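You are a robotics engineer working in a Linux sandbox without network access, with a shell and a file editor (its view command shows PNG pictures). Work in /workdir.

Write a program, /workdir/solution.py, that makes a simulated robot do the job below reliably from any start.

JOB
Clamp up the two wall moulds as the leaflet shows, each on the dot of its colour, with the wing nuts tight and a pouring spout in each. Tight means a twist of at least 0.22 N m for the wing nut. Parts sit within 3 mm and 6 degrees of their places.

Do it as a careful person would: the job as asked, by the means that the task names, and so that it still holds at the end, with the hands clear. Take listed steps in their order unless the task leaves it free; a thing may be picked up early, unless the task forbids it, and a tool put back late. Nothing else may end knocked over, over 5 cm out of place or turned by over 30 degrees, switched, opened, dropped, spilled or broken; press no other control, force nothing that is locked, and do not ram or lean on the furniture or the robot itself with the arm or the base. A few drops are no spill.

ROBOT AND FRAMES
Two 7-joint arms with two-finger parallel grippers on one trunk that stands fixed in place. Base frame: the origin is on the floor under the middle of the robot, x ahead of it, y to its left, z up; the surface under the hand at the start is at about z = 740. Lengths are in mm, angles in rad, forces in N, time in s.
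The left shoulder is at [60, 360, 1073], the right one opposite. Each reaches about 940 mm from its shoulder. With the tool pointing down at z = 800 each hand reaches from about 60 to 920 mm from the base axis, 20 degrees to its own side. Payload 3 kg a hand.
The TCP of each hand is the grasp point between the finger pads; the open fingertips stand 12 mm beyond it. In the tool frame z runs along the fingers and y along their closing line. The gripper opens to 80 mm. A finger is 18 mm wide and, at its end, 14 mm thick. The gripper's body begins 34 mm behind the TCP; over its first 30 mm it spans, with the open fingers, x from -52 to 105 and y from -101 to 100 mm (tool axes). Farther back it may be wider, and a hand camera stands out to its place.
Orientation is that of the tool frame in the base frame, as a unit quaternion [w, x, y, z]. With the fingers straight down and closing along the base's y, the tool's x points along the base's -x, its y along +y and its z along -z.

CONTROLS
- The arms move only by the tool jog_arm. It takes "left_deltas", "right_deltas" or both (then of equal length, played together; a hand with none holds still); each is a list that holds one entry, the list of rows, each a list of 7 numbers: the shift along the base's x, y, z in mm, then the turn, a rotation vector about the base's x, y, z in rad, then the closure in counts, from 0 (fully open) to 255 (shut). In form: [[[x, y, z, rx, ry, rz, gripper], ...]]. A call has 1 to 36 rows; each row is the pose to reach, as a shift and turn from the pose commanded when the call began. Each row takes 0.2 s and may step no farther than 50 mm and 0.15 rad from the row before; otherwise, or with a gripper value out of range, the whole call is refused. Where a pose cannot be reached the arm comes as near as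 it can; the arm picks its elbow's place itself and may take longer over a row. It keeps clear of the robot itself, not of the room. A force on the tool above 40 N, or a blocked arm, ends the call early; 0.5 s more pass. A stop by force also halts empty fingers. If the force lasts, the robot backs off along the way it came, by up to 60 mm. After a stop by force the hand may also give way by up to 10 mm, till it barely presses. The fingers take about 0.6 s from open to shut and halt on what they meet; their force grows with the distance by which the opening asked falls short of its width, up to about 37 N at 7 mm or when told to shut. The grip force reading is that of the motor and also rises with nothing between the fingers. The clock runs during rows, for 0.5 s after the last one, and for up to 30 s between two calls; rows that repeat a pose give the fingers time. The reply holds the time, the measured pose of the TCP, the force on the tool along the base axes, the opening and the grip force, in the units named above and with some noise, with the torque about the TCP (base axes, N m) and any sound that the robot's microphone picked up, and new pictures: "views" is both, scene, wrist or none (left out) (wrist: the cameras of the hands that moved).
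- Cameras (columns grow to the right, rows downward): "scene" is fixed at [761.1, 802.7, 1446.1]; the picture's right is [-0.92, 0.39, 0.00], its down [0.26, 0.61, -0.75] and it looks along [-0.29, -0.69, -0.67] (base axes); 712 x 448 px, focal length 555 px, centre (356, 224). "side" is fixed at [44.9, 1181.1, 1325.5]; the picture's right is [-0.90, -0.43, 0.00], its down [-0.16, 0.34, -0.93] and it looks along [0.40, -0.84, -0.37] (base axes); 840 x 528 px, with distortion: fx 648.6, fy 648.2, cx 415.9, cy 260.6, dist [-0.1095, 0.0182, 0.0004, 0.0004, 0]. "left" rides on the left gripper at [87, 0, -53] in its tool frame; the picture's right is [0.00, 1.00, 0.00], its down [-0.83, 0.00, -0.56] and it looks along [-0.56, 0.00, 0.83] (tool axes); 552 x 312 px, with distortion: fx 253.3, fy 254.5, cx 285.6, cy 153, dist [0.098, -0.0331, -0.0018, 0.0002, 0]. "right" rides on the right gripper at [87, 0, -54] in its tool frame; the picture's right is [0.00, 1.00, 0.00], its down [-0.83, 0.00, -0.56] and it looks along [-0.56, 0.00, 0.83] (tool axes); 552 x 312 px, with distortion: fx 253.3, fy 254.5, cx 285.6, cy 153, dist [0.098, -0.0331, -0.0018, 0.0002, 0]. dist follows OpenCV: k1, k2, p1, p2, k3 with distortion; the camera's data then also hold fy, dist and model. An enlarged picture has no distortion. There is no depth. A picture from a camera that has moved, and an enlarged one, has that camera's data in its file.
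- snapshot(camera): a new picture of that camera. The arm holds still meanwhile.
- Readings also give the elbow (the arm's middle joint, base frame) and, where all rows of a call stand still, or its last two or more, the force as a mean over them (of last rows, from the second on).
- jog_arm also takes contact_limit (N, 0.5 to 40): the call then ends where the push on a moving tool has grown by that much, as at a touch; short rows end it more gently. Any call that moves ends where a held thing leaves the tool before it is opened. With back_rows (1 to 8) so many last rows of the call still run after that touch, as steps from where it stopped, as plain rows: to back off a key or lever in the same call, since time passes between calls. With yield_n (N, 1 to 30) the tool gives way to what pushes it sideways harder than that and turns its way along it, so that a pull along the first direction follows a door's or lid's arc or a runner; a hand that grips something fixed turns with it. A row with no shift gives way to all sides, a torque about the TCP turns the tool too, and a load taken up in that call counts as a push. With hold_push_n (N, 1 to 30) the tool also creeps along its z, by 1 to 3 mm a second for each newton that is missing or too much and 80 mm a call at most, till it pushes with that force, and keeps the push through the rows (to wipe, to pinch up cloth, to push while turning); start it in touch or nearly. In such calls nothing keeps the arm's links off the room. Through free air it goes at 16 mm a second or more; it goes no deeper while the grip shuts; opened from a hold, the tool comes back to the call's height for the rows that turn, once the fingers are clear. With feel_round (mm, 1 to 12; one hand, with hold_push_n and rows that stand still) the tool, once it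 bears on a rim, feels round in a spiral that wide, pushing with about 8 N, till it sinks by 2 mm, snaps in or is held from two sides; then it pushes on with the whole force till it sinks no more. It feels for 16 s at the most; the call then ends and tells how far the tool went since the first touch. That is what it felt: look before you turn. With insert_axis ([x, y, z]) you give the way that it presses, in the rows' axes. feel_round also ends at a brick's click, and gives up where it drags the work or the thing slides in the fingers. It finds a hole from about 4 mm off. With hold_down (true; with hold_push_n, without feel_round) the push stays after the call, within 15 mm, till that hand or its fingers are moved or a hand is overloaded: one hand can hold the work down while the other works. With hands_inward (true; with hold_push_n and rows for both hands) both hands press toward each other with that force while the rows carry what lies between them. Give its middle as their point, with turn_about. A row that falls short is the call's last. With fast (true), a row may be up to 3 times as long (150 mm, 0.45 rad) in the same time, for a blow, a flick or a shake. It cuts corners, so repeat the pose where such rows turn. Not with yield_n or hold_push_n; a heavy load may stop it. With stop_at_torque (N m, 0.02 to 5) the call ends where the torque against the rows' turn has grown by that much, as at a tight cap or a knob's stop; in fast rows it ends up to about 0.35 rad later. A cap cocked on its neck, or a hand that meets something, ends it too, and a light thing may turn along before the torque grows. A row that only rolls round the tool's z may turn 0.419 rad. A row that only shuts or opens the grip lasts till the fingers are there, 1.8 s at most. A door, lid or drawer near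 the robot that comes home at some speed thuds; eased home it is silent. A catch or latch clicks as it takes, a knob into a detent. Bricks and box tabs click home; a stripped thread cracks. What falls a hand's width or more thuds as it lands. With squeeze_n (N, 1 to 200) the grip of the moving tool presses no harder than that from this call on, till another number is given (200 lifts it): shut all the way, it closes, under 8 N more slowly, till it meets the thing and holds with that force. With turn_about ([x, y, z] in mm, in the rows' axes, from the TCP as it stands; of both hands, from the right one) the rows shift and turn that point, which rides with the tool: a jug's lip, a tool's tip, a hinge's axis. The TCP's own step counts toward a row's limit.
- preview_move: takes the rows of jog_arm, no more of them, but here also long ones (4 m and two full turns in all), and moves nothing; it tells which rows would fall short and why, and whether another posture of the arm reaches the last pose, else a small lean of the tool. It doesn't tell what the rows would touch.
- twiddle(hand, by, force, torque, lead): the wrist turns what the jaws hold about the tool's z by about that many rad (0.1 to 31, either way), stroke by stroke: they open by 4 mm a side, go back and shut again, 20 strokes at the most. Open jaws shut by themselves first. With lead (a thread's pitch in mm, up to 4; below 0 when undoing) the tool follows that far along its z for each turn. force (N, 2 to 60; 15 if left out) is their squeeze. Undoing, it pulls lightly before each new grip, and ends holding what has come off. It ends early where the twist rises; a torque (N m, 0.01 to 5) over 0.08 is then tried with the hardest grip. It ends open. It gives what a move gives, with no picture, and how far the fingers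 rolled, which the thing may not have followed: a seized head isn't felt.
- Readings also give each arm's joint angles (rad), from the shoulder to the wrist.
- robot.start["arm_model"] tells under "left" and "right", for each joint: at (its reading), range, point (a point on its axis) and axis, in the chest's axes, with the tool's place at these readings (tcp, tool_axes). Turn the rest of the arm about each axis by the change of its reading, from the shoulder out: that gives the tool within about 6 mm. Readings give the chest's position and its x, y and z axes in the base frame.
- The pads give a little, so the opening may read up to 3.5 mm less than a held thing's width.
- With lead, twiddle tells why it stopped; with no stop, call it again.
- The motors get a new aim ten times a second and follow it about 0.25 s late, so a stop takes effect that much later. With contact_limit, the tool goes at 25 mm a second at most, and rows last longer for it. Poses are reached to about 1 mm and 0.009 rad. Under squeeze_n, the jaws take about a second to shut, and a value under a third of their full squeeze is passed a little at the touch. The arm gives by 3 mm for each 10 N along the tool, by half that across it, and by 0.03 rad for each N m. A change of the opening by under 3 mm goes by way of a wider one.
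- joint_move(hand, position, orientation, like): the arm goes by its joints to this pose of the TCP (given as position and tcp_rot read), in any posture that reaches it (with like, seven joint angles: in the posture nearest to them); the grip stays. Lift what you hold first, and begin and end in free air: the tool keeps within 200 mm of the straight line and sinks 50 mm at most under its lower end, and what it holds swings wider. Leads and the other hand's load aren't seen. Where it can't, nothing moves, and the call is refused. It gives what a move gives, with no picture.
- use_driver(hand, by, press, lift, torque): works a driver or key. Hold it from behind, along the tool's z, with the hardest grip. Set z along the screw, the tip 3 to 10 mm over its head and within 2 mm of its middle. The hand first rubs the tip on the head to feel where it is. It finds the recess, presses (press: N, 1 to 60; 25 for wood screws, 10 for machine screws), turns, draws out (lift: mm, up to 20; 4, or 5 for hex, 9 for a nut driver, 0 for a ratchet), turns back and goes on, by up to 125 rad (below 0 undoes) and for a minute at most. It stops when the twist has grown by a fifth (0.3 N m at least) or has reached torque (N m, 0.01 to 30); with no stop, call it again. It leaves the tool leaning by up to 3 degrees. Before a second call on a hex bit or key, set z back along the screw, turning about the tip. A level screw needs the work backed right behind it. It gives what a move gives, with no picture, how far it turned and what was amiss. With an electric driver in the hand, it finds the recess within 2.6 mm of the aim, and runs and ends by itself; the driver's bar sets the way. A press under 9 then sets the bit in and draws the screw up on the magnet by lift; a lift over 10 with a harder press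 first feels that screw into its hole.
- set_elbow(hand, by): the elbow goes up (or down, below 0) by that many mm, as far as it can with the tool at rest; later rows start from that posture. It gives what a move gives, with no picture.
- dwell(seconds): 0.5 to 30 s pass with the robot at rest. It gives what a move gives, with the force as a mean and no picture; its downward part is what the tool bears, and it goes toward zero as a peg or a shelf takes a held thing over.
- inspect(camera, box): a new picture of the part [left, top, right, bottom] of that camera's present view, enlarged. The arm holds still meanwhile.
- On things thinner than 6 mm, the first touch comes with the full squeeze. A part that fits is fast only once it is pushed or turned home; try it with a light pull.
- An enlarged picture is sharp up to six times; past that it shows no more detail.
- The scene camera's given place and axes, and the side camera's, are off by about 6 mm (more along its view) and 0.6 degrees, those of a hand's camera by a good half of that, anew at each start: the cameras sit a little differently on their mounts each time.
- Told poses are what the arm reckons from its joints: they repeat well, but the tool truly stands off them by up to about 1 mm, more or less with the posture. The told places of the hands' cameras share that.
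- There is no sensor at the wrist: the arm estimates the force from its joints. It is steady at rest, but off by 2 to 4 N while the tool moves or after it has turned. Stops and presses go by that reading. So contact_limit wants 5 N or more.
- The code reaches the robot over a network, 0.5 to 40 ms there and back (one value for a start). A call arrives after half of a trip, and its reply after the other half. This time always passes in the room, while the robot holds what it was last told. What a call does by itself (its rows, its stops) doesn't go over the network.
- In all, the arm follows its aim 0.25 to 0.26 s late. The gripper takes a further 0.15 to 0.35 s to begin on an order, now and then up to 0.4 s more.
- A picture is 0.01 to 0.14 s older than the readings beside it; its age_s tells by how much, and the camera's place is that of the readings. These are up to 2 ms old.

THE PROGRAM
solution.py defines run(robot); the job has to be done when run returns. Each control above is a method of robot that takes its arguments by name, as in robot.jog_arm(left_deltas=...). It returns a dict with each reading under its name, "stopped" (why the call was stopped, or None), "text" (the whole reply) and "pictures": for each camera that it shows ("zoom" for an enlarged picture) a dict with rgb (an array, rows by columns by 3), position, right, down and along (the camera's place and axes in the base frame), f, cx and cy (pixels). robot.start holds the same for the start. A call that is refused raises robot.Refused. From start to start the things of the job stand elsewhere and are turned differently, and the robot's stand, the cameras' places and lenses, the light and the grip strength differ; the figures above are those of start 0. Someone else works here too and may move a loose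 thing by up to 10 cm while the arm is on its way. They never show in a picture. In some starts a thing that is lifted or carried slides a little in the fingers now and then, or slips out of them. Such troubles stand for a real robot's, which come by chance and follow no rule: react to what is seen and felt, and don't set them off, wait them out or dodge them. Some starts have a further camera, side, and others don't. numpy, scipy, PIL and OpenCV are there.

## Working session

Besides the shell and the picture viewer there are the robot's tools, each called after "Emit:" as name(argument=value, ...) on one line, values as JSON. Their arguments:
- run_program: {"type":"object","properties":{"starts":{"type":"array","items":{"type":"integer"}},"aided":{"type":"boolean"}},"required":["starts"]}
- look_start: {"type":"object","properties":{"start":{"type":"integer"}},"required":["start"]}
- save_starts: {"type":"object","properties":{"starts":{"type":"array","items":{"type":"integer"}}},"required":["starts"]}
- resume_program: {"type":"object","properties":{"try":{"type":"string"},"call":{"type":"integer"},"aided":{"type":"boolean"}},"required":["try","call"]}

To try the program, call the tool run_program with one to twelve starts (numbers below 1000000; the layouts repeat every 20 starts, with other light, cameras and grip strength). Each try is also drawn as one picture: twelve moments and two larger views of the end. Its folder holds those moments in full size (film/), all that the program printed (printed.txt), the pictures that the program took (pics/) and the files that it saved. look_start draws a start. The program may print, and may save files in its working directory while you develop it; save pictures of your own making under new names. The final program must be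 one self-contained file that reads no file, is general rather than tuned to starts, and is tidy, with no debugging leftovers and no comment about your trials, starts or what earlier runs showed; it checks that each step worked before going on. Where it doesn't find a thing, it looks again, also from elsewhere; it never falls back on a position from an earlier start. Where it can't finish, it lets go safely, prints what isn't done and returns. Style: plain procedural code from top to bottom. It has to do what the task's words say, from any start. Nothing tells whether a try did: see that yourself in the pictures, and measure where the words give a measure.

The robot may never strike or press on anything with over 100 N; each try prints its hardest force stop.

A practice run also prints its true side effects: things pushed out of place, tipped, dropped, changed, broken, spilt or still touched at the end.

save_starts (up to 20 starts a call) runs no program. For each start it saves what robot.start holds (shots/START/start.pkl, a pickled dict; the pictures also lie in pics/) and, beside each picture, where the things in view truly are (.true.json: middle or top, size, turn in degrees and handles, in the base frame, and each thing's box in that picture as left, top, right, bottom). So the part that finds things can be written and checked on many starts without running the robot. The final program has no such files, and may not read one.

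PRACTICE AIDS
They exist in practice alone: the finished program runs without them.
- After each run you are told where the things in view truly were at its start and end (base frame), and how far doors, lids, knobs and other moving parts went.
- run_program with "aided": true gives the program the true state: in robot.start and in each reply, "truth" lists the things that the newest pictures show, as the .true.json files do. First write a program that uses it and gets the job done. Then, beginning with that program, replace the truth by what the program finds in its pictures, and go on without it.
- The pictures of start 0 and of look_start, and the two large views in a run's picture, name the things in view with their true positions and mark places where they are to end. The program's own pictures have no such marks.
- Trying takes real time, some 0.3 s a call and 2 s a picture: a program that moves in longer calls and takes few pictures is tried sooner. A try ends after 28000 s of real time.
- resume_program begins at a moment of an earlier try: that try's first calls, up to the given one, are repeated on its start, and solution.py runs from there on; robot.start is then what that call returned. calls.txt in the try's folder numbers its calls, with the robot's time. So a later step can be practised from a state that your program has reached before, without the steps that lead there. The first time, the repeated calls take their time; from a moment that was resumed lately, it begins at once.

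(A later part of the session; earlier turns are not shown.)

```bash
cd /workdir && for s in 3 12; do cut -c1-170 runs/014_start$s/dev.txt; done
```

```text
[20 23.9 26] accept find_furniture board [753.3  97.  740. ] yaw -90.2 tilt 0.0 q 0.29/1587 ERR [-1.7  2.   0.5] -0.2 0.0
[20 23.9 26] accept find_furniture leaflet [909.4 127.3 740. ] yaw -90.1 tilt 0.0 q 0.57/246 ERR [-43.1 -10.9  -0.5] -0.1 0.0
[20 23.9 30] accept find_plate plate [794.7  96.5 750.6] yaw -91.3 tilt 0.1 q 0.23/3720 ERR [-0.3  1.5 -0.4] -1.3 0.1
[50 78.7 80] accept find_furniture board [754.4  96.  740. ] yaw -90.0 tilt 0.0 q 0.44/1594 ERR [-0.6  1.   0.5] -0.0 0.0
[50 78.7 80] accept find_furniture leaflet [930.5 138.6 740. ] yaw -89.9 tilt 0.0 q 0.86/236 ERR [-22.    0.8  -0.5] 0.1 0.0
[54 91.3 93] accept find_flat_parts pink keyed half [671.7 455.2 746.3] yaw 12.4 tilt 9.8 q 0.67/728 ERR [-1.2 -0.8  0.6] 0.4 0.8
[56 93.7 97] accept find_flat_parts pink holed half [826.3 401.7 750.4] yaw 137.1 tilt 0.4 q 0.93/491 ERR [-0.6 -0.4 -0.6] 0.1 0.4
[58 98.1 104] accept find_flat_parts blue keyed half [594.3  49.5 768.5] yaw -119.7 tilt 169.7 q 0.80/489 ERR [-286.6  225.8   -4.8] 87.3 169.7
[61 107.0 115] accept find_flat_parts blue holed half [ 882.8 -175.1  749.8] yaw 153.0 tilt 0.4 q 0.69/740 ERR [ 285.8 -224.     0.8] -87.0 -11.6
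[64 116.0 125] accept find_flat_parts bar [689.2  95.5 763.5] yaw -90.1 tilt 0.4 q 0.59/1456 ERR [-0.8  0.5  0.5] -0.1 0.4
[66 119.6 130] accept find_small_parts spout 1 [727.4 337.7 751. ] yaw 1.6 tilt 0.2 q 0.70/540 ERR [-0.6 -0.3  0. ] -16.4 0.2
[68 122.2 135] REJECT find_small_parts spout 2 [656.4 269.  756.5] yaw -27.4 tilt 71.1 q 0.34/783 ERR [-0.3 -0.5  0.9] -20.4 1.1
[70 124.0 138] REJECT find_small_parts spout 2 [652.  270.7 754.2] yaw -17.1 tilt 70.7 q 0.34/546 ERR [-1.5  0.  -1.2] -10.1 0.7
[73 131.4 147] accept find_small_parts nut 1 [ 751.5 -269.   741. ] yaw 0.7 tilt 2.6 q 0.58/690 ERR [-1.   0.9  1. ] 0.7 2.6
[75 135.6 154] REJECT find_small_parts nut 2 [ 707.  -105.5  752. ] yaw 104.8 tilt 6.6 q 0.40/1307 ERR [-0.8  0.6  0.9] 6.8 6.6
[77 139.6 160] REJECT find_small_parts nut 2 [ 734.3 -195.6  751.2] yaw 147.2 tilt 3.1 q 0.42/1268 ERR [-0.9  0.9  0.2] 5.2 3.1
[80 148.4 172] REJECT find_small_parts nut 2 [647.7 223.4 759.2] yaw -164.9 tilt 86.6 q 0.18/730 ERR [-64.  339.   -1.2] -82.9 86.6
[82 151.7 177] REJECT find_small_parts nut 2 [644.7 264.7 755.5] yaw 75.3 tilt 91.0 q 0.29/331 ERR [-54.6 368.3  -5.6] -22.7 91.0
[84 155.5 183] REJECT find_small_parts nut 2 [609.4  36.9 775.8] yaw -167.6 tilt 94.7 q 0.15/402 ERR [-101.4  152.7   13.9] -85.6 94.7
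[86 161.1 192] REJECT find_small_parts nut 2 [638.3 224.7 760. ] yaw 175.6 tilt 88.2 q 0.19/722 ERR [-70.  340.7  -0.7] 77.6 88.2
[86 161.1 192] left [-0.41  0.49 -7.54] [0.1 0.1 0.3]
[86 161.1 192] right [-0.18 -0.2   1.14] [-0.2 -0.1 -0.1]
[86 161.1 192] PRINT ['nut 2', 'nut 3', 'spout 2'] 192
[20 23.7 26] accept find_furniture board [709.1  95.5 740. ] yaw -89.4 tilt 0.0 q 0.15/1625 ERR [4.1 0.5 0.5] 0.6 0.0
[20 23.7 27] accept find_furniture leaflet [886.4  90.3 740. ] yaw -86.7 tilt 0.0 q 0.42/288 ERR [-19.3  -8.7  -0.5] 1.3 0.0
[20 23.7 31] accept find_plate plate [799.4  23.7 747. ] yaw -81.4 tilt 0.5 q 0.20/3635 ERR [ 3.6 -2.5 -4. ] 2.6 0.5
[50 77.7 78] accept find_furniture board [706.3  95.7 740. ] yaw -89.5 tilt 0.0 q 0.24/1647 ERR [1.3 0.7 0.5] 0.5 0.0
[50 77.7 79] accept find_furniture leaflet [889.1  98.7 740. ] yaw -88.1 tilt 0.0 q 0.65/262 ERR [-16.4  -1.9  -0.5] -0.1 0.0
[54 90.2 93] accept find_flat_parts pink holed half [687.1 312.7 749.8] yaw 9.7 tilt 0.7 q 0.84/485 ERR [-0.8  0.6 -1.2] -0.3 0.7
[56 92.3 96] accept find_flat_parts pink keyed half [789.8 335.6 747.8] yaw -90.5 tilt 0.1 q 0.85/746 ERR [-0.2  0.6 -2.7] -0.5 0.1
[59 100.0 108] accept find_flat_parts blue holed half [ 697.7 -211.2  744.4] yaw -42.4 tilt 2.6 q 0.47/973 ERR [ 3.8 -1.8 -6.6] -0.4 2.6
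[61 102.8 113] accept find_flat_parts blue keyed half [ 796.6 -252.2  761.2] yaw -90.5 tilt 170.1 q 0.48/406 ERR [  3.   -0.3 -10.1] -1.5 159.1
[64 110.9 122] REJECT find_flat_parts bar [642.   94.5 755.6] yaw -88.5 tilt 4.6 q 0.28/973 ERR [ 1.8 -0.9 -7.5] 1.5 4.6
[66 112.8 125] REJECT find_flat_parts bar [644.8  50.  750.4] yaw -90.0 tilt 6.0 q 0.35/766 ERR [  4.2 -45.2 -12.7] 0.0 6.0
[68 114.8 128] REJECT find_flat_parts bar [641.5 140.2 756.8] yaw 91.9 tilt 4.9 q 0.17/966 ERR [ 1.4 44.7 -6.2] 1.9 4.9
[70 118.5 134] accept find_small_parts spout 1 [855.9 373.3 741.7] yaw 1.2 tilt 3.6 q 0.44/387 ERR [ 3.7  2.1 -9.4] 55.2 3.6
[72 120.8 139] accept find_small_parts spout 2 [741.4 422.6 750.4] yaw 1.5 tilt 0.3 q 0.61/573 ERR [-0.7  0.5 -0.6] 75.5 0.3
[75 128.5 150] REJECT find_small_parts nut 1 [ 561.5 -248.   738.5] yaw 150.2 tilt 5.1 q 0.36/768 ERR [ 1.7 -1.9 -1.5] 7.2 5.1
[77 133.1 158] accept find_small_parts nut 1 [527.6  56.9 736.5] yaw 87.4 tilt 0.7 q 0.44/800 ERR [ 2.6 -1.9 -3.5] 0.4 0.7
[79 137.2 165] REJECT find_small_parts nut 2 [630.1  25.1 760.8] yaw 163.3 tilt 86.2 q 0.10/372 ERR [108.  -24.3  11.5] 76.3 86.2
[81 141.3 171] accept find_small_parts nut 2 [ 510.9 -139.   739.1] yaw 145.5 tilt 0.3 q 0.44/802 ERR [ 1.8 -2.  -0.9] 2.5 0.3
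[83 145.2 177] REJECT find_small_parts nut 3 [618.4 -34.6 762.1] yaw 89.0 tilt 87.1 q 0.22/396 ERR [103.4 -93.7  12.6] 2.0 87.1
[86 154.5 190] REJECT find_small_parts nut 3 [620.1 167.8 748.4] yaw 89.1 tilt 77.8 q 0.24/369 ERR [104.8 108.7   0.5] 2.1 77.8
[88 158.1 195] REJECT find_small_parts nut 3 [619.9  81.7 747.2] yaw 90.3 tilt 81.5 q 0.22/257 ERR [104.8  22.7  -1.4] 3.3 81.5
[88 158.1 195] left [0.77 2.25 6.65] [ 0.3 -0.1  0.3]
[88 158.1 195] right [-0.65 -2.39  0.58] [0.  0.3 0.3]
[88 158.1 195] PRINT ['bar', 'nut 3'] 195
```

```bash
cd /workdir && wc -l src/*.py exp/*.py tools/*.py && cat src/a_head.py src/b_arm.py
```

```text
   90 src/a_head.py
  135 src/b_arm.py
   69 src/c_shape.py
  111 src/d_parts.py
  173 src/e_vision.py
  111 src/f_room.py
   97 src/g_look.py
  200 src/h_find.py
    8 src/z_run.py
   31 exp/col.py
    3 exp/const0.py
   42 exp/det.py
   22 exp/dev.py
   47 exp/dev2.py
   39 exp/dev3.py
   52 exp/dims.py
   27 exp/e1.py
   32 exp/e2.py
   19 exp/e3.py
   10 exp/e4.py
   17 exp/e5.py
   24 exp/e6.py
   33 exp/e7.py
    7 exp/e8.py
   11 exp/m1.py
   11 exp/m2.py
    9 exp/m3.py
   38 exp/m4.py
   24 exp/m5.py
   42 tools/base0.py
   15 tools/mont.py
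   33 tools/off.py
 1582 total
"""Clamp up two wall moulds: keyed halves, holed halves, bar, wing nuts, pouring spouts.

Lengths are in mm and angles in rad. A pose is a 4 x 4 matrix in the base frame.
"""
import itertools

import cv2
import numpy as np
from scipy.spatial import ConvexHull
from scipy.spatial.transform import Rotation

HANDS = ("left", "right")
SIDE = {"left": 1, "right": -1}
UP = np.array([0.0, 0.0, 1.0])
TABLE = 740.0
AREA_LOW, AREA_HIGH = np.array([200, -640]), np.array([1160, 720])

state = {}


class Trouble(Exception):
    """A step did not work; it may be tried again."""


# ---------------------------------------------------------------- poses

def shift(x=0.0, y=0.0, z=0.0):
    pose = np.eye(4)
    pose[:3, 3] = x, y, z
    return pose


def turn(x=0.0, y=0.0, z=0.0):
    pose = np.eye(4)
    pose[:3, :3] = Rotation.from_rotvec([x, y, z]).as_matrix()
    return pose


def inv(pose):
    return np.linalg.inv(pose)


def apply(pose, points):
    return np.asarray(points, float) @ pose[:3, :3].T + pose[:3, 3]


def apply_all(poses, points):
    return points @ poses[:, :3, :3].transpose(0, 2, 1) + poses[:, None, :3, 3]


def rotvec(pose):
    return Rotation.from_matrix(pose[:3, :3]).as_rotvec()


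def norm(vectors):
    return np.sqrt(np.einsum("...i,...i", vectors, vectors))


def unit(vectors):
    return vectors / np.maximum(norm(vectors), 1e-9)[..., None]


def yaw_of(pose):
    return np.arctan2(pose[1, 0], pose[0, 0])


def tilt_of(pose):
    return np.arccos(np.clip(pose[2, 2], -1, 1))


def wrap(angle, period=2 * np.pi):
    return (angle + period / 2) % period - period / 2


def nudge(pose, step):
    """The pose after a small shift and turn in its own axes."""
    return pose @ shift(*step[:3]) @ turn(*step[3:])


def grid(xs, ys, zs):
    return np.stack(np.meshgrid(xs, ys, zs, indexing="ij"), -1).astype(float)


def circle(count, whole=2 * np.pi):
    return np.arange(count) * whole / count


DOWN = turn(y=np.pi)
MOUNT = shift(86.6, 0, -53.3) @ turn(y=-0.597) @ turn(z=np.pi / 2)


# ---------------------------------------------------------------- arms

def call(name, **arguments):
    reply = getattr(state["robot"], name)(**arguments)
    if "left_position" in reply:
        state["reading"] = reply
    return reply


def reading(hand, name):
    return np.array(state["reading"][f"{hand}_{name}"], float)


def tool_pose(hand):
    pose = shift(*reading(hand, "position"))
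    pose[:3, :3] = Rotation.from_quat(np.roll(reading(hand, "tcp_rot"), -1)).as_matrix()
    return pose


def arm_model(start, hand):
    """Joint axes and tool pose of an arm in the base frame."""
    told = start["arm_model"][hand]
    chest = shift(*start["chest position"])
    chest[:3, :3] = np.transpose(start["chest axes"])
    tool = shift(*told["tcp"])
    tool[:3, :3] = np.transpose(told["tool_axes"])
    limits = np.array(told["range"]) + [0.15, -0.15]
    limits[3, 0] = 0.74  # short of the stretched elbow, where the arm loses its way
    limits[5, 0] = 0.25  # short of the stretched wrist
    return {"at": np.array(told["at"]), "limits": limits, "tool": chest @ tool,
            "points": apply(chest, told["point"]), "axes": unit(np.array(told["axis"]) @ chest[:3, :3].T)}


def forward(hand, joints):
    """Tool poses, joint axes and points on them, for rows of joint angles."""
    arm = state["arms"][hand]
    motion = np.tile(np.eye(4), (len(joints), 1, 1))
    step = motion.copy()
    axes, points = [], []
    for axis, point, angle in zip(arm["axes"], arm["points"], (joints - arm["at"]).T):
        axes.append(motion[:, :3, :3] @ axis)
        points.append(motion[:, :3, :3] @ point + motion[:, :3, 3])
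        step[:, :3, :3] = Rotation.from_rotvec(np.outer(angle, axis)).as_matrix()
        step[:, :3, 3] = point - step[:, :3, :3] @ point
        motion = motion @ step
    return motion @ arm["tool"], np.stack(axes, 1), np.stack(points, 1)


def solve_arm(hand, poses):
    """Elbow-up joint angles for tool poses, and which of the poses are in safe reach."""
    arm = state["arms"][hand]
    poses = np.reshape(poses, (-1, 4, 4))
    low, high = arm["limits"].T
    free = [0, 1, 3, 4, 5]
    joints = np.tile([0, 0.5, 0, 1.8, 0, 1.0, 0], (len(poses), 1))
    for _ in range(16):
        tool, axes, points = forward(hand, joints)
        miss = np.hstack([poses[:, :3, 3] - tool[:, :3, 3], 300 * (poses[:, :3, 2] - tool[:, :3, 2])])
        rates = np.concatenate([np.cross(axes, tool[:, None, :3, 3] - points),
                                300 * np.cross(axes, tool[:, None, :3, 2])], 2)[:, free]
        step = np.linalg.solve(rates @ rates.transpose(0, 2, 1) + 25 * np.eye(5), rates @ miss[..., None])[..., 0]
        joints[:, free] += step / np.maximum(1, np.abs(step).max(1, keepdims=True) / 0.4)
        joints = np.clip(joints, low, high)
    have, want = tool[:, :3, 0], poses[:, :3, 0]
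    roll = np.arctan2((np.cross(have, want) * axes[:, 6]).sum(1), (have * want).sum(1))
    middle = (low[6] + high[6]) / 2
    joints[:, 6] = middle + wrap(roll - middle)
    return joints, (norm(miss) < 0.5) & (joints[:, 6] > low[6]) & (joints[:, 6] < high[6])


def in_reach(hand, pose):
    return bool(solve_arm(hand, pose)[1].all())


def roll_sign(hand):
    """+1 where the last joint counts a roll about the tool's z as positive."""
    arm = state["arms"][hand]
    return np.sign(arm["axes"][6] @ arm["tool"][:3, 2])


def between(hand, start, end, fractions):
    """Poses on the straight way from start to end, rolling the way that the wrist allows."""
    first, last = solve_arm(hand, [start, end])[0][:, 6]
    roll = roll_sign(hand) * (last - first)
    rest = rotvec(end @ turn(z=-roll) @ inv(start))
    poses = []
    for part in fractions:
        pose = turn(*rest * part) @ start @ turn(z=roll * part)
        pose[:3, 3] = start[:3, 3] + part * (end[:3, 3] - start[:3, 3])
        poses.append(pose)
    return poses


def send(hand, poses, gaps=None, free=False, **options):
    """One jog through the poses. The pose last ordered is kept up to date from where the tool lands in free air."""
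    start = state["aim"][hand]
    gaps = gaps or [state["gap"][hand]] * len(poses)
    rows = [[*(pose[:3, 3] - start[:3, 3]).tolist(), *rotvec(pose @ inv(start)).tolist(),
             float(np.clip(255 * (1 - gap / 80), 0, 255))] for pose, gap in zip(poses, gaps)]
    reply = call("jog_arm", **{f"{hand}_deltas": [rows]}, **options)
    state["gap"][hand] = gaps[-1]
    off = inv(poses[-1]) @ tool_pose(hand)
    if reply["stopped"] or "hold_push_n" in options or "yield_n" in options:
        state["aim"][hand], state["landings"][hand] = tool_pose(hand), 0
    elif free:
        state["landings"][hand] = min(state["landings"][hand] + 1, 5)
        state["aim"][hand] = nudge(poses[-1], np.r_[off[:3, 3], rotvec(off)] / state["landings"][hand])
    else:
        state["aim"][hand] = poses[-1]
    return reply


def move(hand, *targets, stride=40.0, free=True, **options):
    """Straight moves through the targets, easing in and out, at most stride mm a row."""
    poses = [state["aim"][hand]]
    for target in targets:
        rough = between(hand, poses[-1], target, np.linspace(0, 1, 9))
        angle = 8 * max(norm(rotvec(b @ inv(a))) for a, b in zip(rough, rough[1:]))
        count = int(1.3 * max(norm(target[:3, 3] - poses[-1][:3, 3]) / stride, angle / 0.13)) + 1
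        even = np.arange(1, count + 1) / count
        poses += between(hand, poses[-1], target, even - 0.3 * np.sin(2 * np.pi * even) / (2 * np.pi))
    poses = poses[1:] + poses[-1:]
    while poses:
        start = state["aim"][hand]
        count = next((k for k, pose in enumerate(poses[:36]) if norm(rotvec(pose @ inv(start))) > 2.4), 36)
        reply = send(hand, poses[:count], free=free and len(poses) <= count, **options)
        if reply["stopped"]:
            break
        poses = poses[count:]
    return reply


def grip(hand, gap, **options):
    return send(hand, [state["aim"][hand]], [gap], **options)
```

```bash
cd /workdir && cat src/c_shape.py src/d_parts.py src/e_vision.py
```

```text
# ---------------------------------------------------------------- shapes

def box(x0, x1, y0, y1, z0, z1):
    return np.array(list(itertools.product((x0, x1), (y0, y1), (z0, z1))), float)


def ring(radius, z, x=0.0, y=0.0, sides=24):
    angles = circle(sides)
    return np.column_stack([x + radius * np.cos(angles), y + radius * np.sin(angles), np.full(sides, z)])


def turned(profile, x=0.0, y=0.0, sides=24):
    """Corners of a round body, from pairs of radius and height."""
    return np.vstack([ring(radius, z, x, y, sides) for radius, z in profile])


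def make_shape(bodies, marks=(), spacing=2.0):
    """A thing made of convex bodies and of outlines on its faces, with points along all its edges."""
    solids, edges = [], []
    for corners in bodies:
        hull = ConvexHull(corners)
        middle = corners.mean(0)
        solids.append({"planes": np.unique(hull.equations.round(5), axis=0), "corners": corners,
                       "middle": middle, "radius": norm(corners - middle).max()})
        for face, neighbours in enumerate(hull.neighbors):
            for other in neighbours[neighbours > face]:
                one, two = hull.equations[face, :3], hull.equations[other, :3]
                if one @ two < 0.9999:
                    a, b = corners[np.intersect1d(hull.simplices[face], hull.simplices[other])]
                    edges.append((a, b, one, two, one @ two < 0.88))
    for outline, facing in marks:
        edges += [(a, b, facing, facing, True) for a, b in zip(outline, np.roll(outline, -1, 0))]
    rows = []
    for a, b, one, two, sharp in edges:
        count = int(norm(b - a) / spacing + 0.93)
        rows += [(a + (b - a) * (k + 0.5) / count, unit(b - a), one, two, sharp) for k in range(count)]
    shape = dict(zip(("points", "ways", "one", "two", "sharp"), map(np.array, zip(*rows))))
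    return {**shape, "solids": solids, "corners": np.vstack(bodies)}



def joined(pieces):
    """One shape from pairs of shape and pose."""
    whole = {"sharp": np.concatenate([shape["sharp"] for shape, _ in pieces])}
    for key in ("points", "corners"):
        whole[key] = np.vstack([apply(pose, shape[key]) for shape, pose in pieces])
    for key in ("ways", "one", "two"):
        whole[key] = np.vstack([shape[key] @ pose[:3, :3].T for shape, pose in pieces])
    whole["solids"] = [{"planes": solid["planes"] @ inv(pose), "corners": apply(pose, solid["corners"]),
                        "middle": apply(pose, solid["middle"]), "radius": solid["radius"]}
                       for shape, pose in pieces for solid in shape["solids"]]
    return whole


def skin(bodies, spacing):
    """Points all over the surfaces of convex bodies."""
    points = list(bodies)
    for corners in bodies:
        for face in corners[ConvexHull(corners).simplices]:
            count = int(2 * norm(face - np.roll(face, 1, 0)).max() / spacing) + 1
            shares = [(a, b, count - a - b) for a in range(count + 1) for b in range(count + 1 - a)]
            points.append(np.array(shares) @ face / count)
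    points = np.vstack(points)
    return points[np.unique((points / spacing).round(), axis=0, return_index=True)[1]]


def skin_of(shape, spacing):
    return skin([solid["corners"] for solid in shape["solids"]], spacing)

STUDS = (-116.0, 0.0, 116.0)
DOTS = {"pink": -58.0, "blue": 58.0}
KEYS = ((33.2, -18.15), (-33.2, 18.15))
PLATE_TOP, STUD_TOP, HALF_HEIGHT, BAR_HEIGHT, BOARD_HEIGHT = 14.0, 72.0, 18.0, 12.0, 11.0
BAR_TOP = PLATE_TOP + 2 * HALF_HEIGHT + BAR_HEIGHT


def plate_shape():
    bodies = [np.vstack([box(-145, 145, -45, 45, 0, 13), box(-144, 144, -44, 44, 1, PLATE_TOP)])]
    bodies += [turned([(2.95, PLATE_TOP), (2.95, 71), (2, STUD_TOP)], x, 0, 16) for x in STUDS]
    for dot, (x, y), a, b in itertools.product(DOTS.values(), ((30, 31), (46, 16)), (-1, 1), (-1, 1)):
        bodies.append(turned([(2.9, PLATE_TOP), (2.9, 18.7), (1.57, 21)], dot + a * x, b * y, 14))
    return make_shape(bodies, [(ring(12.95, PLATE_TOP, x), UP) for x in DOTS.values()], 3.0)


def keyed_shape(mirror):
    keys = [turned([(4.05, HALF_HEIGHT), (2.85, 23)], mirror * x, y) for x, y in KEYS]
    cavity = [(-25.2, -17.1), (25.2, -17.1), (25.2, 17.1), (20.5, 17.1), (-17, -7.2), (-25.2, -7.2)]
    outline = np.array([[mirror * x, y, HALF_HEIGHT] for x, y in cavity])
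    return make_shape([box(-42.5, 42.5, -27.5, 27.5, 0, HALF_HEIGHT), *keys], [(outline, UP)])


def bore(radius, height, x=0.0):
    return [(ring(radius, height, x), UP), (ring(radius, 0, x), -UP)]


def holed_shape(mirror):
    sockets = [(ring(4.6, 0, mirror * x, y), -UP) for x, y in KEYS]
    return make_shape([box(-42.5, 42.5, -27.5, 27.5, 0, HALF_HEIGHT)], bore(5.23, HALF_HEIGHT) + sockets)


def nut_shape():
    wing = [(5.5, 3.2), (10.85, 3.2), (17.95, 12.9), (16.7, 20), (11, 20), (5.5, 10.3)]
    wings = [np.array([[a * x, y, z] for x, z in wing for y in (-1.7, 1.7)]) for a in (-1, 1)]
    return make_shape([turned([(8, 0), (8, 11)]), *wings], bore(3.27, 11), 1.0)


def leaflet_shape():
    section = [(0, 0), (0, 3), (139.5, 265), (143, 263), (4, 0)]
    return make_shape([np.array([[x, y, z] for y, z in section for x in (-210, 210)], float)], spacing=5.0)


SHAPES = {
    "plate": plate_shape(),
    "pink keyed half": keyed_shape(1),
    "blue keyed half": keyed_shape(-1),
    "pink holed half": holed_shape(1),
    "blue holed half": holed_shape(-1),
    "bar": make_shape([box(-135, 135, -25, 25, 0, BAR_HEIGHT)],
                      [mark for x in STUDS for mark in bore(3.27, BAR_HEIGHT, x)]
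                      + [mark for x in DOTS.values() for mark in bore(5.23, BAR_HEIGHT, x)], 3.0),
    "nut": nut_shape(),
    "spout": make_shape([turned([(3.75, 0), (4.4, 1.3), (4.4, 18)]), turned([(6.3, 18), (15, 32), (15, 46)])],
                        [(ring(13.66, 46), UP)], 1.5),
    "board": make_shape([box(-330, 330, -150, 150, 0, BOARD_HEIGHT), box(-310, -180, -135, -85, BOARD_HEIGHT, 37),
                         box(-90, -80, -100, -30, BOARD_HEIGHT, 23), box(80, 90, -100, -30, BOARD_HEIGHT, 23)],
                        [(ring(5.5, 37, x, -110), UP) for x in (-280, -210)], 5.0),
    "leaflet": leaflet_shape(),
    "finger": make_shape([box(-9.7, 9.7, -0.5, 14.5, -7, 12.4),
                          np.vstack([box(-10, 10, 7, 16, -8, -6), box(-11, 11, 10, 27, -35, -26)])]),
}
HAND_BODIES = [np.vstack([box(-21, 21, -103, 103, -45, -32), box(-33, 33, -103, 103, -110, -80)]),
               box(-54, -25, -28, 28, -85, -42),
               np.array([[x, y, z] for x, z in ((98, -47), (112, -70), (86, -85), (70, -61)) for y in (-15, 15)], float),
               np.array([[x, y, z] for x, z in ((80, -66), (80, -80), (25, -88), (25, -100)) for y in (-6, 6)], float),
               turned([(47, -108), (92, -112), (92, -140), (60, -260)], sides=12)]

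BODY_SKIN = np.vstack([skin(HAND_BODIES[:-1], 12), skin(HAND_BODIES[-1:], 30)])
FINGER_SKIN = skin_of(SHAPES["finger"], 4)

# The steps of the leaflet: each part with its place on the plate. The middle nut holds the bar level for the others.
PLACES = {
    **{f"{colour} keyed half": shift(x, 0, PLATE_TOP) for colour, x in DOTS.items()},
    **{f"{colour} holed half": shift(x, 0, PLATE_TOP + HALF_HEIGHT) for colour, x in DOTS.items()},
    "bar": shift(z=BAR_TOP - BAR_HEIGHT),
    **{f"nut {k + 1}": shift(x, 0, STUD_TOP - 4) for k, x in enumerate(sorted(STUDS, key=abs))},
    **{f"spout {k + 1}": shift(x, 0, BAR_TOP - 18) for k, x in enumerate(DOTS.values())},
}
# The ways in which a part can lie on a level surface, the upright one first.
ATTITUDES = {
    "half": [turn(y=angle) for angle in (0, np.pi, np.pi / 2, -np.pi / 2)],
    "bar": [turn()],
    "nut": [turn(x=angle) for angle in (0, np.pi / 2, 2.18, np.pi)] + [turn(x=1.6) @ turn(z=z) for z in (-0.36, 0.36)],
    "spout": [turn(x=angle) for angle in (0, 1.22, np.pi)],
}


def kind_of(name):
    return next(kind for kind in ("plate", "half", "bar", "nut", "spout", "board", "leaflet") if kind in name)


def named(word):
    return [name for name in PLACES if word in name]


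def shape_of(name):
    return next(shape for kind, shape in SHAPES.items() if kind in name)



def resting(name, attitude, place):
    """The pose of a part that lies in this attitude with its middle over a place of a level surface."""
    corners = apply(attitude, shape_of(name)["corners"])
    low, high = corners.min(0), corners.max(0)
    return shift(*place) @ shift(*-(low + high)[:2] / 2, -low[2]) @ attitude


def middle_of(name, pose):
    corners = shape_of(name)["corners"]
    return apply(pose, (corners.min(0) + corners.max(0)) / 2)

# ---------------------------------------------------------------- pictures

def slopes_of(rgb, blur=0.9):
    """How brightness and colour change to the right and downward."""
    mix = np.array([[1 / 3, 1 / 3, 1 / 3], [1, -1, 0], [0.5, 0.5, -1]], np.float32)
    tones = cv2.GaussianBlur(rgb.astype(np.float32) @ mix.T / 130, (0, 0), blur)
    return [cv2.Sobel(tones, -1, *order, scale=1 / 8) for order in ((1, 0), (0, 1))]


def make_view(hand, picture):
    """A picture with its camera and with the fingers that stand near it."""
    camera = shift(*picture["position"])
    camera[:3, :3] = Rotation.from_matrix(np.column_stack([picture[k] for k in ("right", "down", "along")])).as_matrix()
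    return {"hand": hand, "rgb": picture["rgb"], "slopes": slopes_of(picture["rgb"]), "tool": camera @ inv(MOUNT),
            "f": picture["f"], "centre": np.array([picture["cx"], picture["cy"]]) - 0.5,
            "near": fingers_at(camera @ inv(MOUNT), reading(hand, "opening"))}


def coarse(view, point, grain):
    """The view shrunk till a pixel covers grain mm at the point."""
    scale = min(1.0, float(norm(point - camera_of(view)[:3, 3]) / view["f"] / grain))
    rgb = cv2.resize(view["rgb"], None, fx=scale, fy=scale, interpolation=cv2.INTER_AREA)
    return {**view, "rgb": rgb, "slopes": slopes_of(rgb), "f": scale * view["f"],
            "centre": scale * (view["centre"] + 0.5) - 0.5}


def camera_of(view):
    return view["tool"] @ state["mount"][view["hand"]]


def project(view, points, camera=None):
    seen = apply(inv(camera_of(view) if camera is None else camera), points)
    return view["centre"] + view["f"] * seen[..., :2] / np.maximum(seen[..., 2:], 1)


def back_project(view, pixels, height):
    """Where the rays through the pixels meet the level at that height."""
    camera = camera_of(view)
    flat = (np.asarray(pixels, float) - view["centre"]) / view["f"]
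    rays = flat @ camera[:3, :2].T + camera[:3, 2]
    return camera[:3, 3] + rays * (height - camera[2, 3]) / rays[..., 2:]


def inside(view, pixels, border=2):
    return ((pixels > border) & (pixels < np.array(view["rgb"].shape[1::-1]) - 1 - border)).all(-1)


def sample(image, pixels):
    """Values of the image at a grid (rows by columns by 2) of pixels."""
    return cv2.remap(image, pixels.astype(np.float32), None, cv2.INTER_LINEAR, borderMode=cv2.BORDER_REPLICATE)


def hidden(points, eye, things):
    """Which points have one of the things (pairs of shape and pose) between them and the eye."""
    result = np.zeros(len(points), bool)
    for shape, pose in things:
        own = apply(inv(pose), points)
        rays = unit(apply(inv(pose), eye) - own)
        for solid in shape["solids"]:
            off = solid["middle"] - own
            near = np.flatnonzero(((off ** 2).sum(1) - (off * rays).sum(1) ** 2 < solid["radius"] ** 2) & ~result)
            if len(near):
                depth = own[near] @ solid["planes"][:, :3].T + solid["planes"][:, 3] + 0.03
                rate = rays[near] @ solid["planes"][:, :3].T
                meet = -depth / np.where(np.abs(rate) < 1e-9, 1e-9, rate)
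                result[near] = np.where(rate < 0, meet, 0).max(1) < np.where(rate >= 0, meet, np.inf).min(1)
    return result


def fingers_at(tool, opening):
    return [(SHAPES["finger"], tool @ turn(z=angle) @ shift(y=opening / 2)) for angle in (0, np.pi)]


def seen_edges(view, shape, pose, others=()):
    """Numbers of the shape's edge points that the view shows."""
    eye = camera_of(view)[:3, 3]
    rays = unit(apply(inv(pose), eye) - shape["points"])
    one, two = (rays * shape["one"]).sum(1), (rays * shape["two"]).sum(1)
    points = apply(pose, shape["points"])
    facing = np.where(shape["sharp"], np.maximum(one, two) > 0.08, one * two < 0)
    chosen = np.flatnonzero(facing & inside(view, project(view, points), 4))
    return chosen[~hidden(points[chosen], eye, [(shape, pose), *view["near"], *others])]


def edge_pixels(view, points, ways):
    """Pixels of edge points, and the directions across the edges there."""
    pixels = project(view, points)
    along = unit(project(view, points + 0.1 * ways) - pixels)
    return pixels, along[..., ::-1] * [-1, 1]


def edge_strength(view, pixels, across):
    """How strongly the picture changes across, and not along, the edges at a grid of pixels."""
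    right, down = (sample(slope, pixels) for slope in view["slopes"])
    x, y = across[..., :1].astype(np.float32), across[..., 1:].astype(np.float32)
    return norm(right * x + down * y) - 0.7 * norm(down * x - right * y)


def match_edges(view, shape, pose, chosen, reach):
    """For chosen edge points, the nearest clear edge of the picture within reach mm."""
    points = apply(pose, shape["points"][chosen])
    pixels, across = edge_pixels(view, points, shape["ways"][chosen] @ pose[:3, :3].T)
    scale = view["f"] / np.median(norm(points - camera_of(view)[:3, 3]))
    span = int(np.clip(reach * scale, 3, 45))
    steps = np.arange(-span - 1, span + 2)
    strength = edge_strength(view, pixels[:, None] + steps[:, None] * across[:, None], across[:, None])
    before, here, after = strength[:, :-2], strength[:, 1:-1], strength[:, 2:]
    worth = np.where((here >= before) & (here > after) & (here > 0.008), here / (np.abs(here) + 0.04), 0)
    best = np.arange(len(chosen)), (worth * np.exp(-1.2 * (steps[1:-1] / span) ** 2)).argmax(1)
    bend = np.minimum(before[best] - 2 * here[best] + after[best], -1e-6)
    offset = steps[1:-1][best[1]] + np.clip((before[best] - after[best]) / (2 * bend), -0.5, 0.5)
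    return {"view": view, "points": shape["points"][chosen], "pixels": pixels + offset[:, None] * across,
            "across": across, "worth": worth[best], "span": span, "scale": scale}


def match_views(shape, pose, views, others, reach):
    shown = [(view, seen_edges(view, shape, pose, others)) for view in views]
    return [match_edges(view, shape, pose, chosen, reach) for view, chosen in shown if len(chosen) > 12]


def misses(match, pose, camera=None):
    """How many pixels each edge point lies off its match."""
    return ((project(match["view"], apply(pose, match["points"]), camera) - match["pixels"]) * match["across"]).sum(1)


def adjust(residuals, matches, start, leeway):
    """Robust least squares over numbers that are expected within their leeway of zero."""
    worth = np.concatenate([match["worth"] for match in matches])
    soft = np.concatenate([np.full(len(match["worth"]), match["span"] / 4) for match in matches])
    values = start.copy()
    for _ in range(3):
        miss = residuals(values)
        rates = np.column_stack([(residuals(values + step) - miss) / 1e-4 for step in 1e-4 * np.eye(len(values))])
        weighted = rates.T * (0.3 * worth / (1 + (miss / soft) ** 2) ** 2 / soft ** 2)
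        values -= np.linalg.solve(weighted @ rates + np.diag(leeway ** -2.0), weighted @ miss + values / leeway ** 2)
    return values


def fit(shape, guess, views, others=(), reaches=(4, 2, 1, 0.5), leeway=(10, 10, 10, 0.3, 0.3, 0.3)):
    """The pose near the guess at which the shape's edges lie on those of the views, and which of them do."""
    step, matches = np.zeros(6), []
    for reach in reaches:
        matches = match_views(shape, nudge(guess, step), views, others, reach)
        if not matches:
            return guess, np.zeros(1, bool)
        step = adjust(lambda values: np.concatenate([misses(match, nudge(guess, values)) for match in matches]),
                      matches, step, np.array(leeway, float))
    pose = nudge(guess, step)
    hits = [(np.abs(misses(match, pose)) < 0.5 + 0.12 * match["scale"]) & (match["worth"] > 0.2) for match in matches]
    return pose, np.concatenate(hits)


def merit(found):
    """Edge points of a fit that the pictures bear out, less those that they do not."""
    return (found[1] - 0.4).sum()


def best_fit(shape, guesses, offsets, views, others=(), grain=1.0, count=6):
    """The best fit that starts from one of the guesses, shifted by one of the offsets."""
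    view = coarse(views[0], guesses[0][:3, 3], grain)
    ranked = []
    for guess in guesses:
        chosen = seen_edges(view, shape, guess, others)
        if len(chosen) > 12:
            points = apply(guess, shape["points"][chosen])
            across = edge_pixels(view, points, shape["ways"][chosen] @ guess[:3, :3].T)[1]
            strength = np.maximum(edge_strength(view, project(view, points + offsets[:, None]), across), 0)
            scores = (strength / (strength + 0.04)).mean(1)
            ranked.append((scores.max(), shift(*offsets[scores.argmax()]) @ guess))
    ranked.sort(key=lambda entry: -entry[0])
    fits = [fit(shape, start, views, others, (2.5 * grain, 1.5 * grain, grain, 0.5)) for _, start in ranked[:count]]
    return max(fits, key=merit, default=(guesses[0], np.zeros(1, bool)))
```

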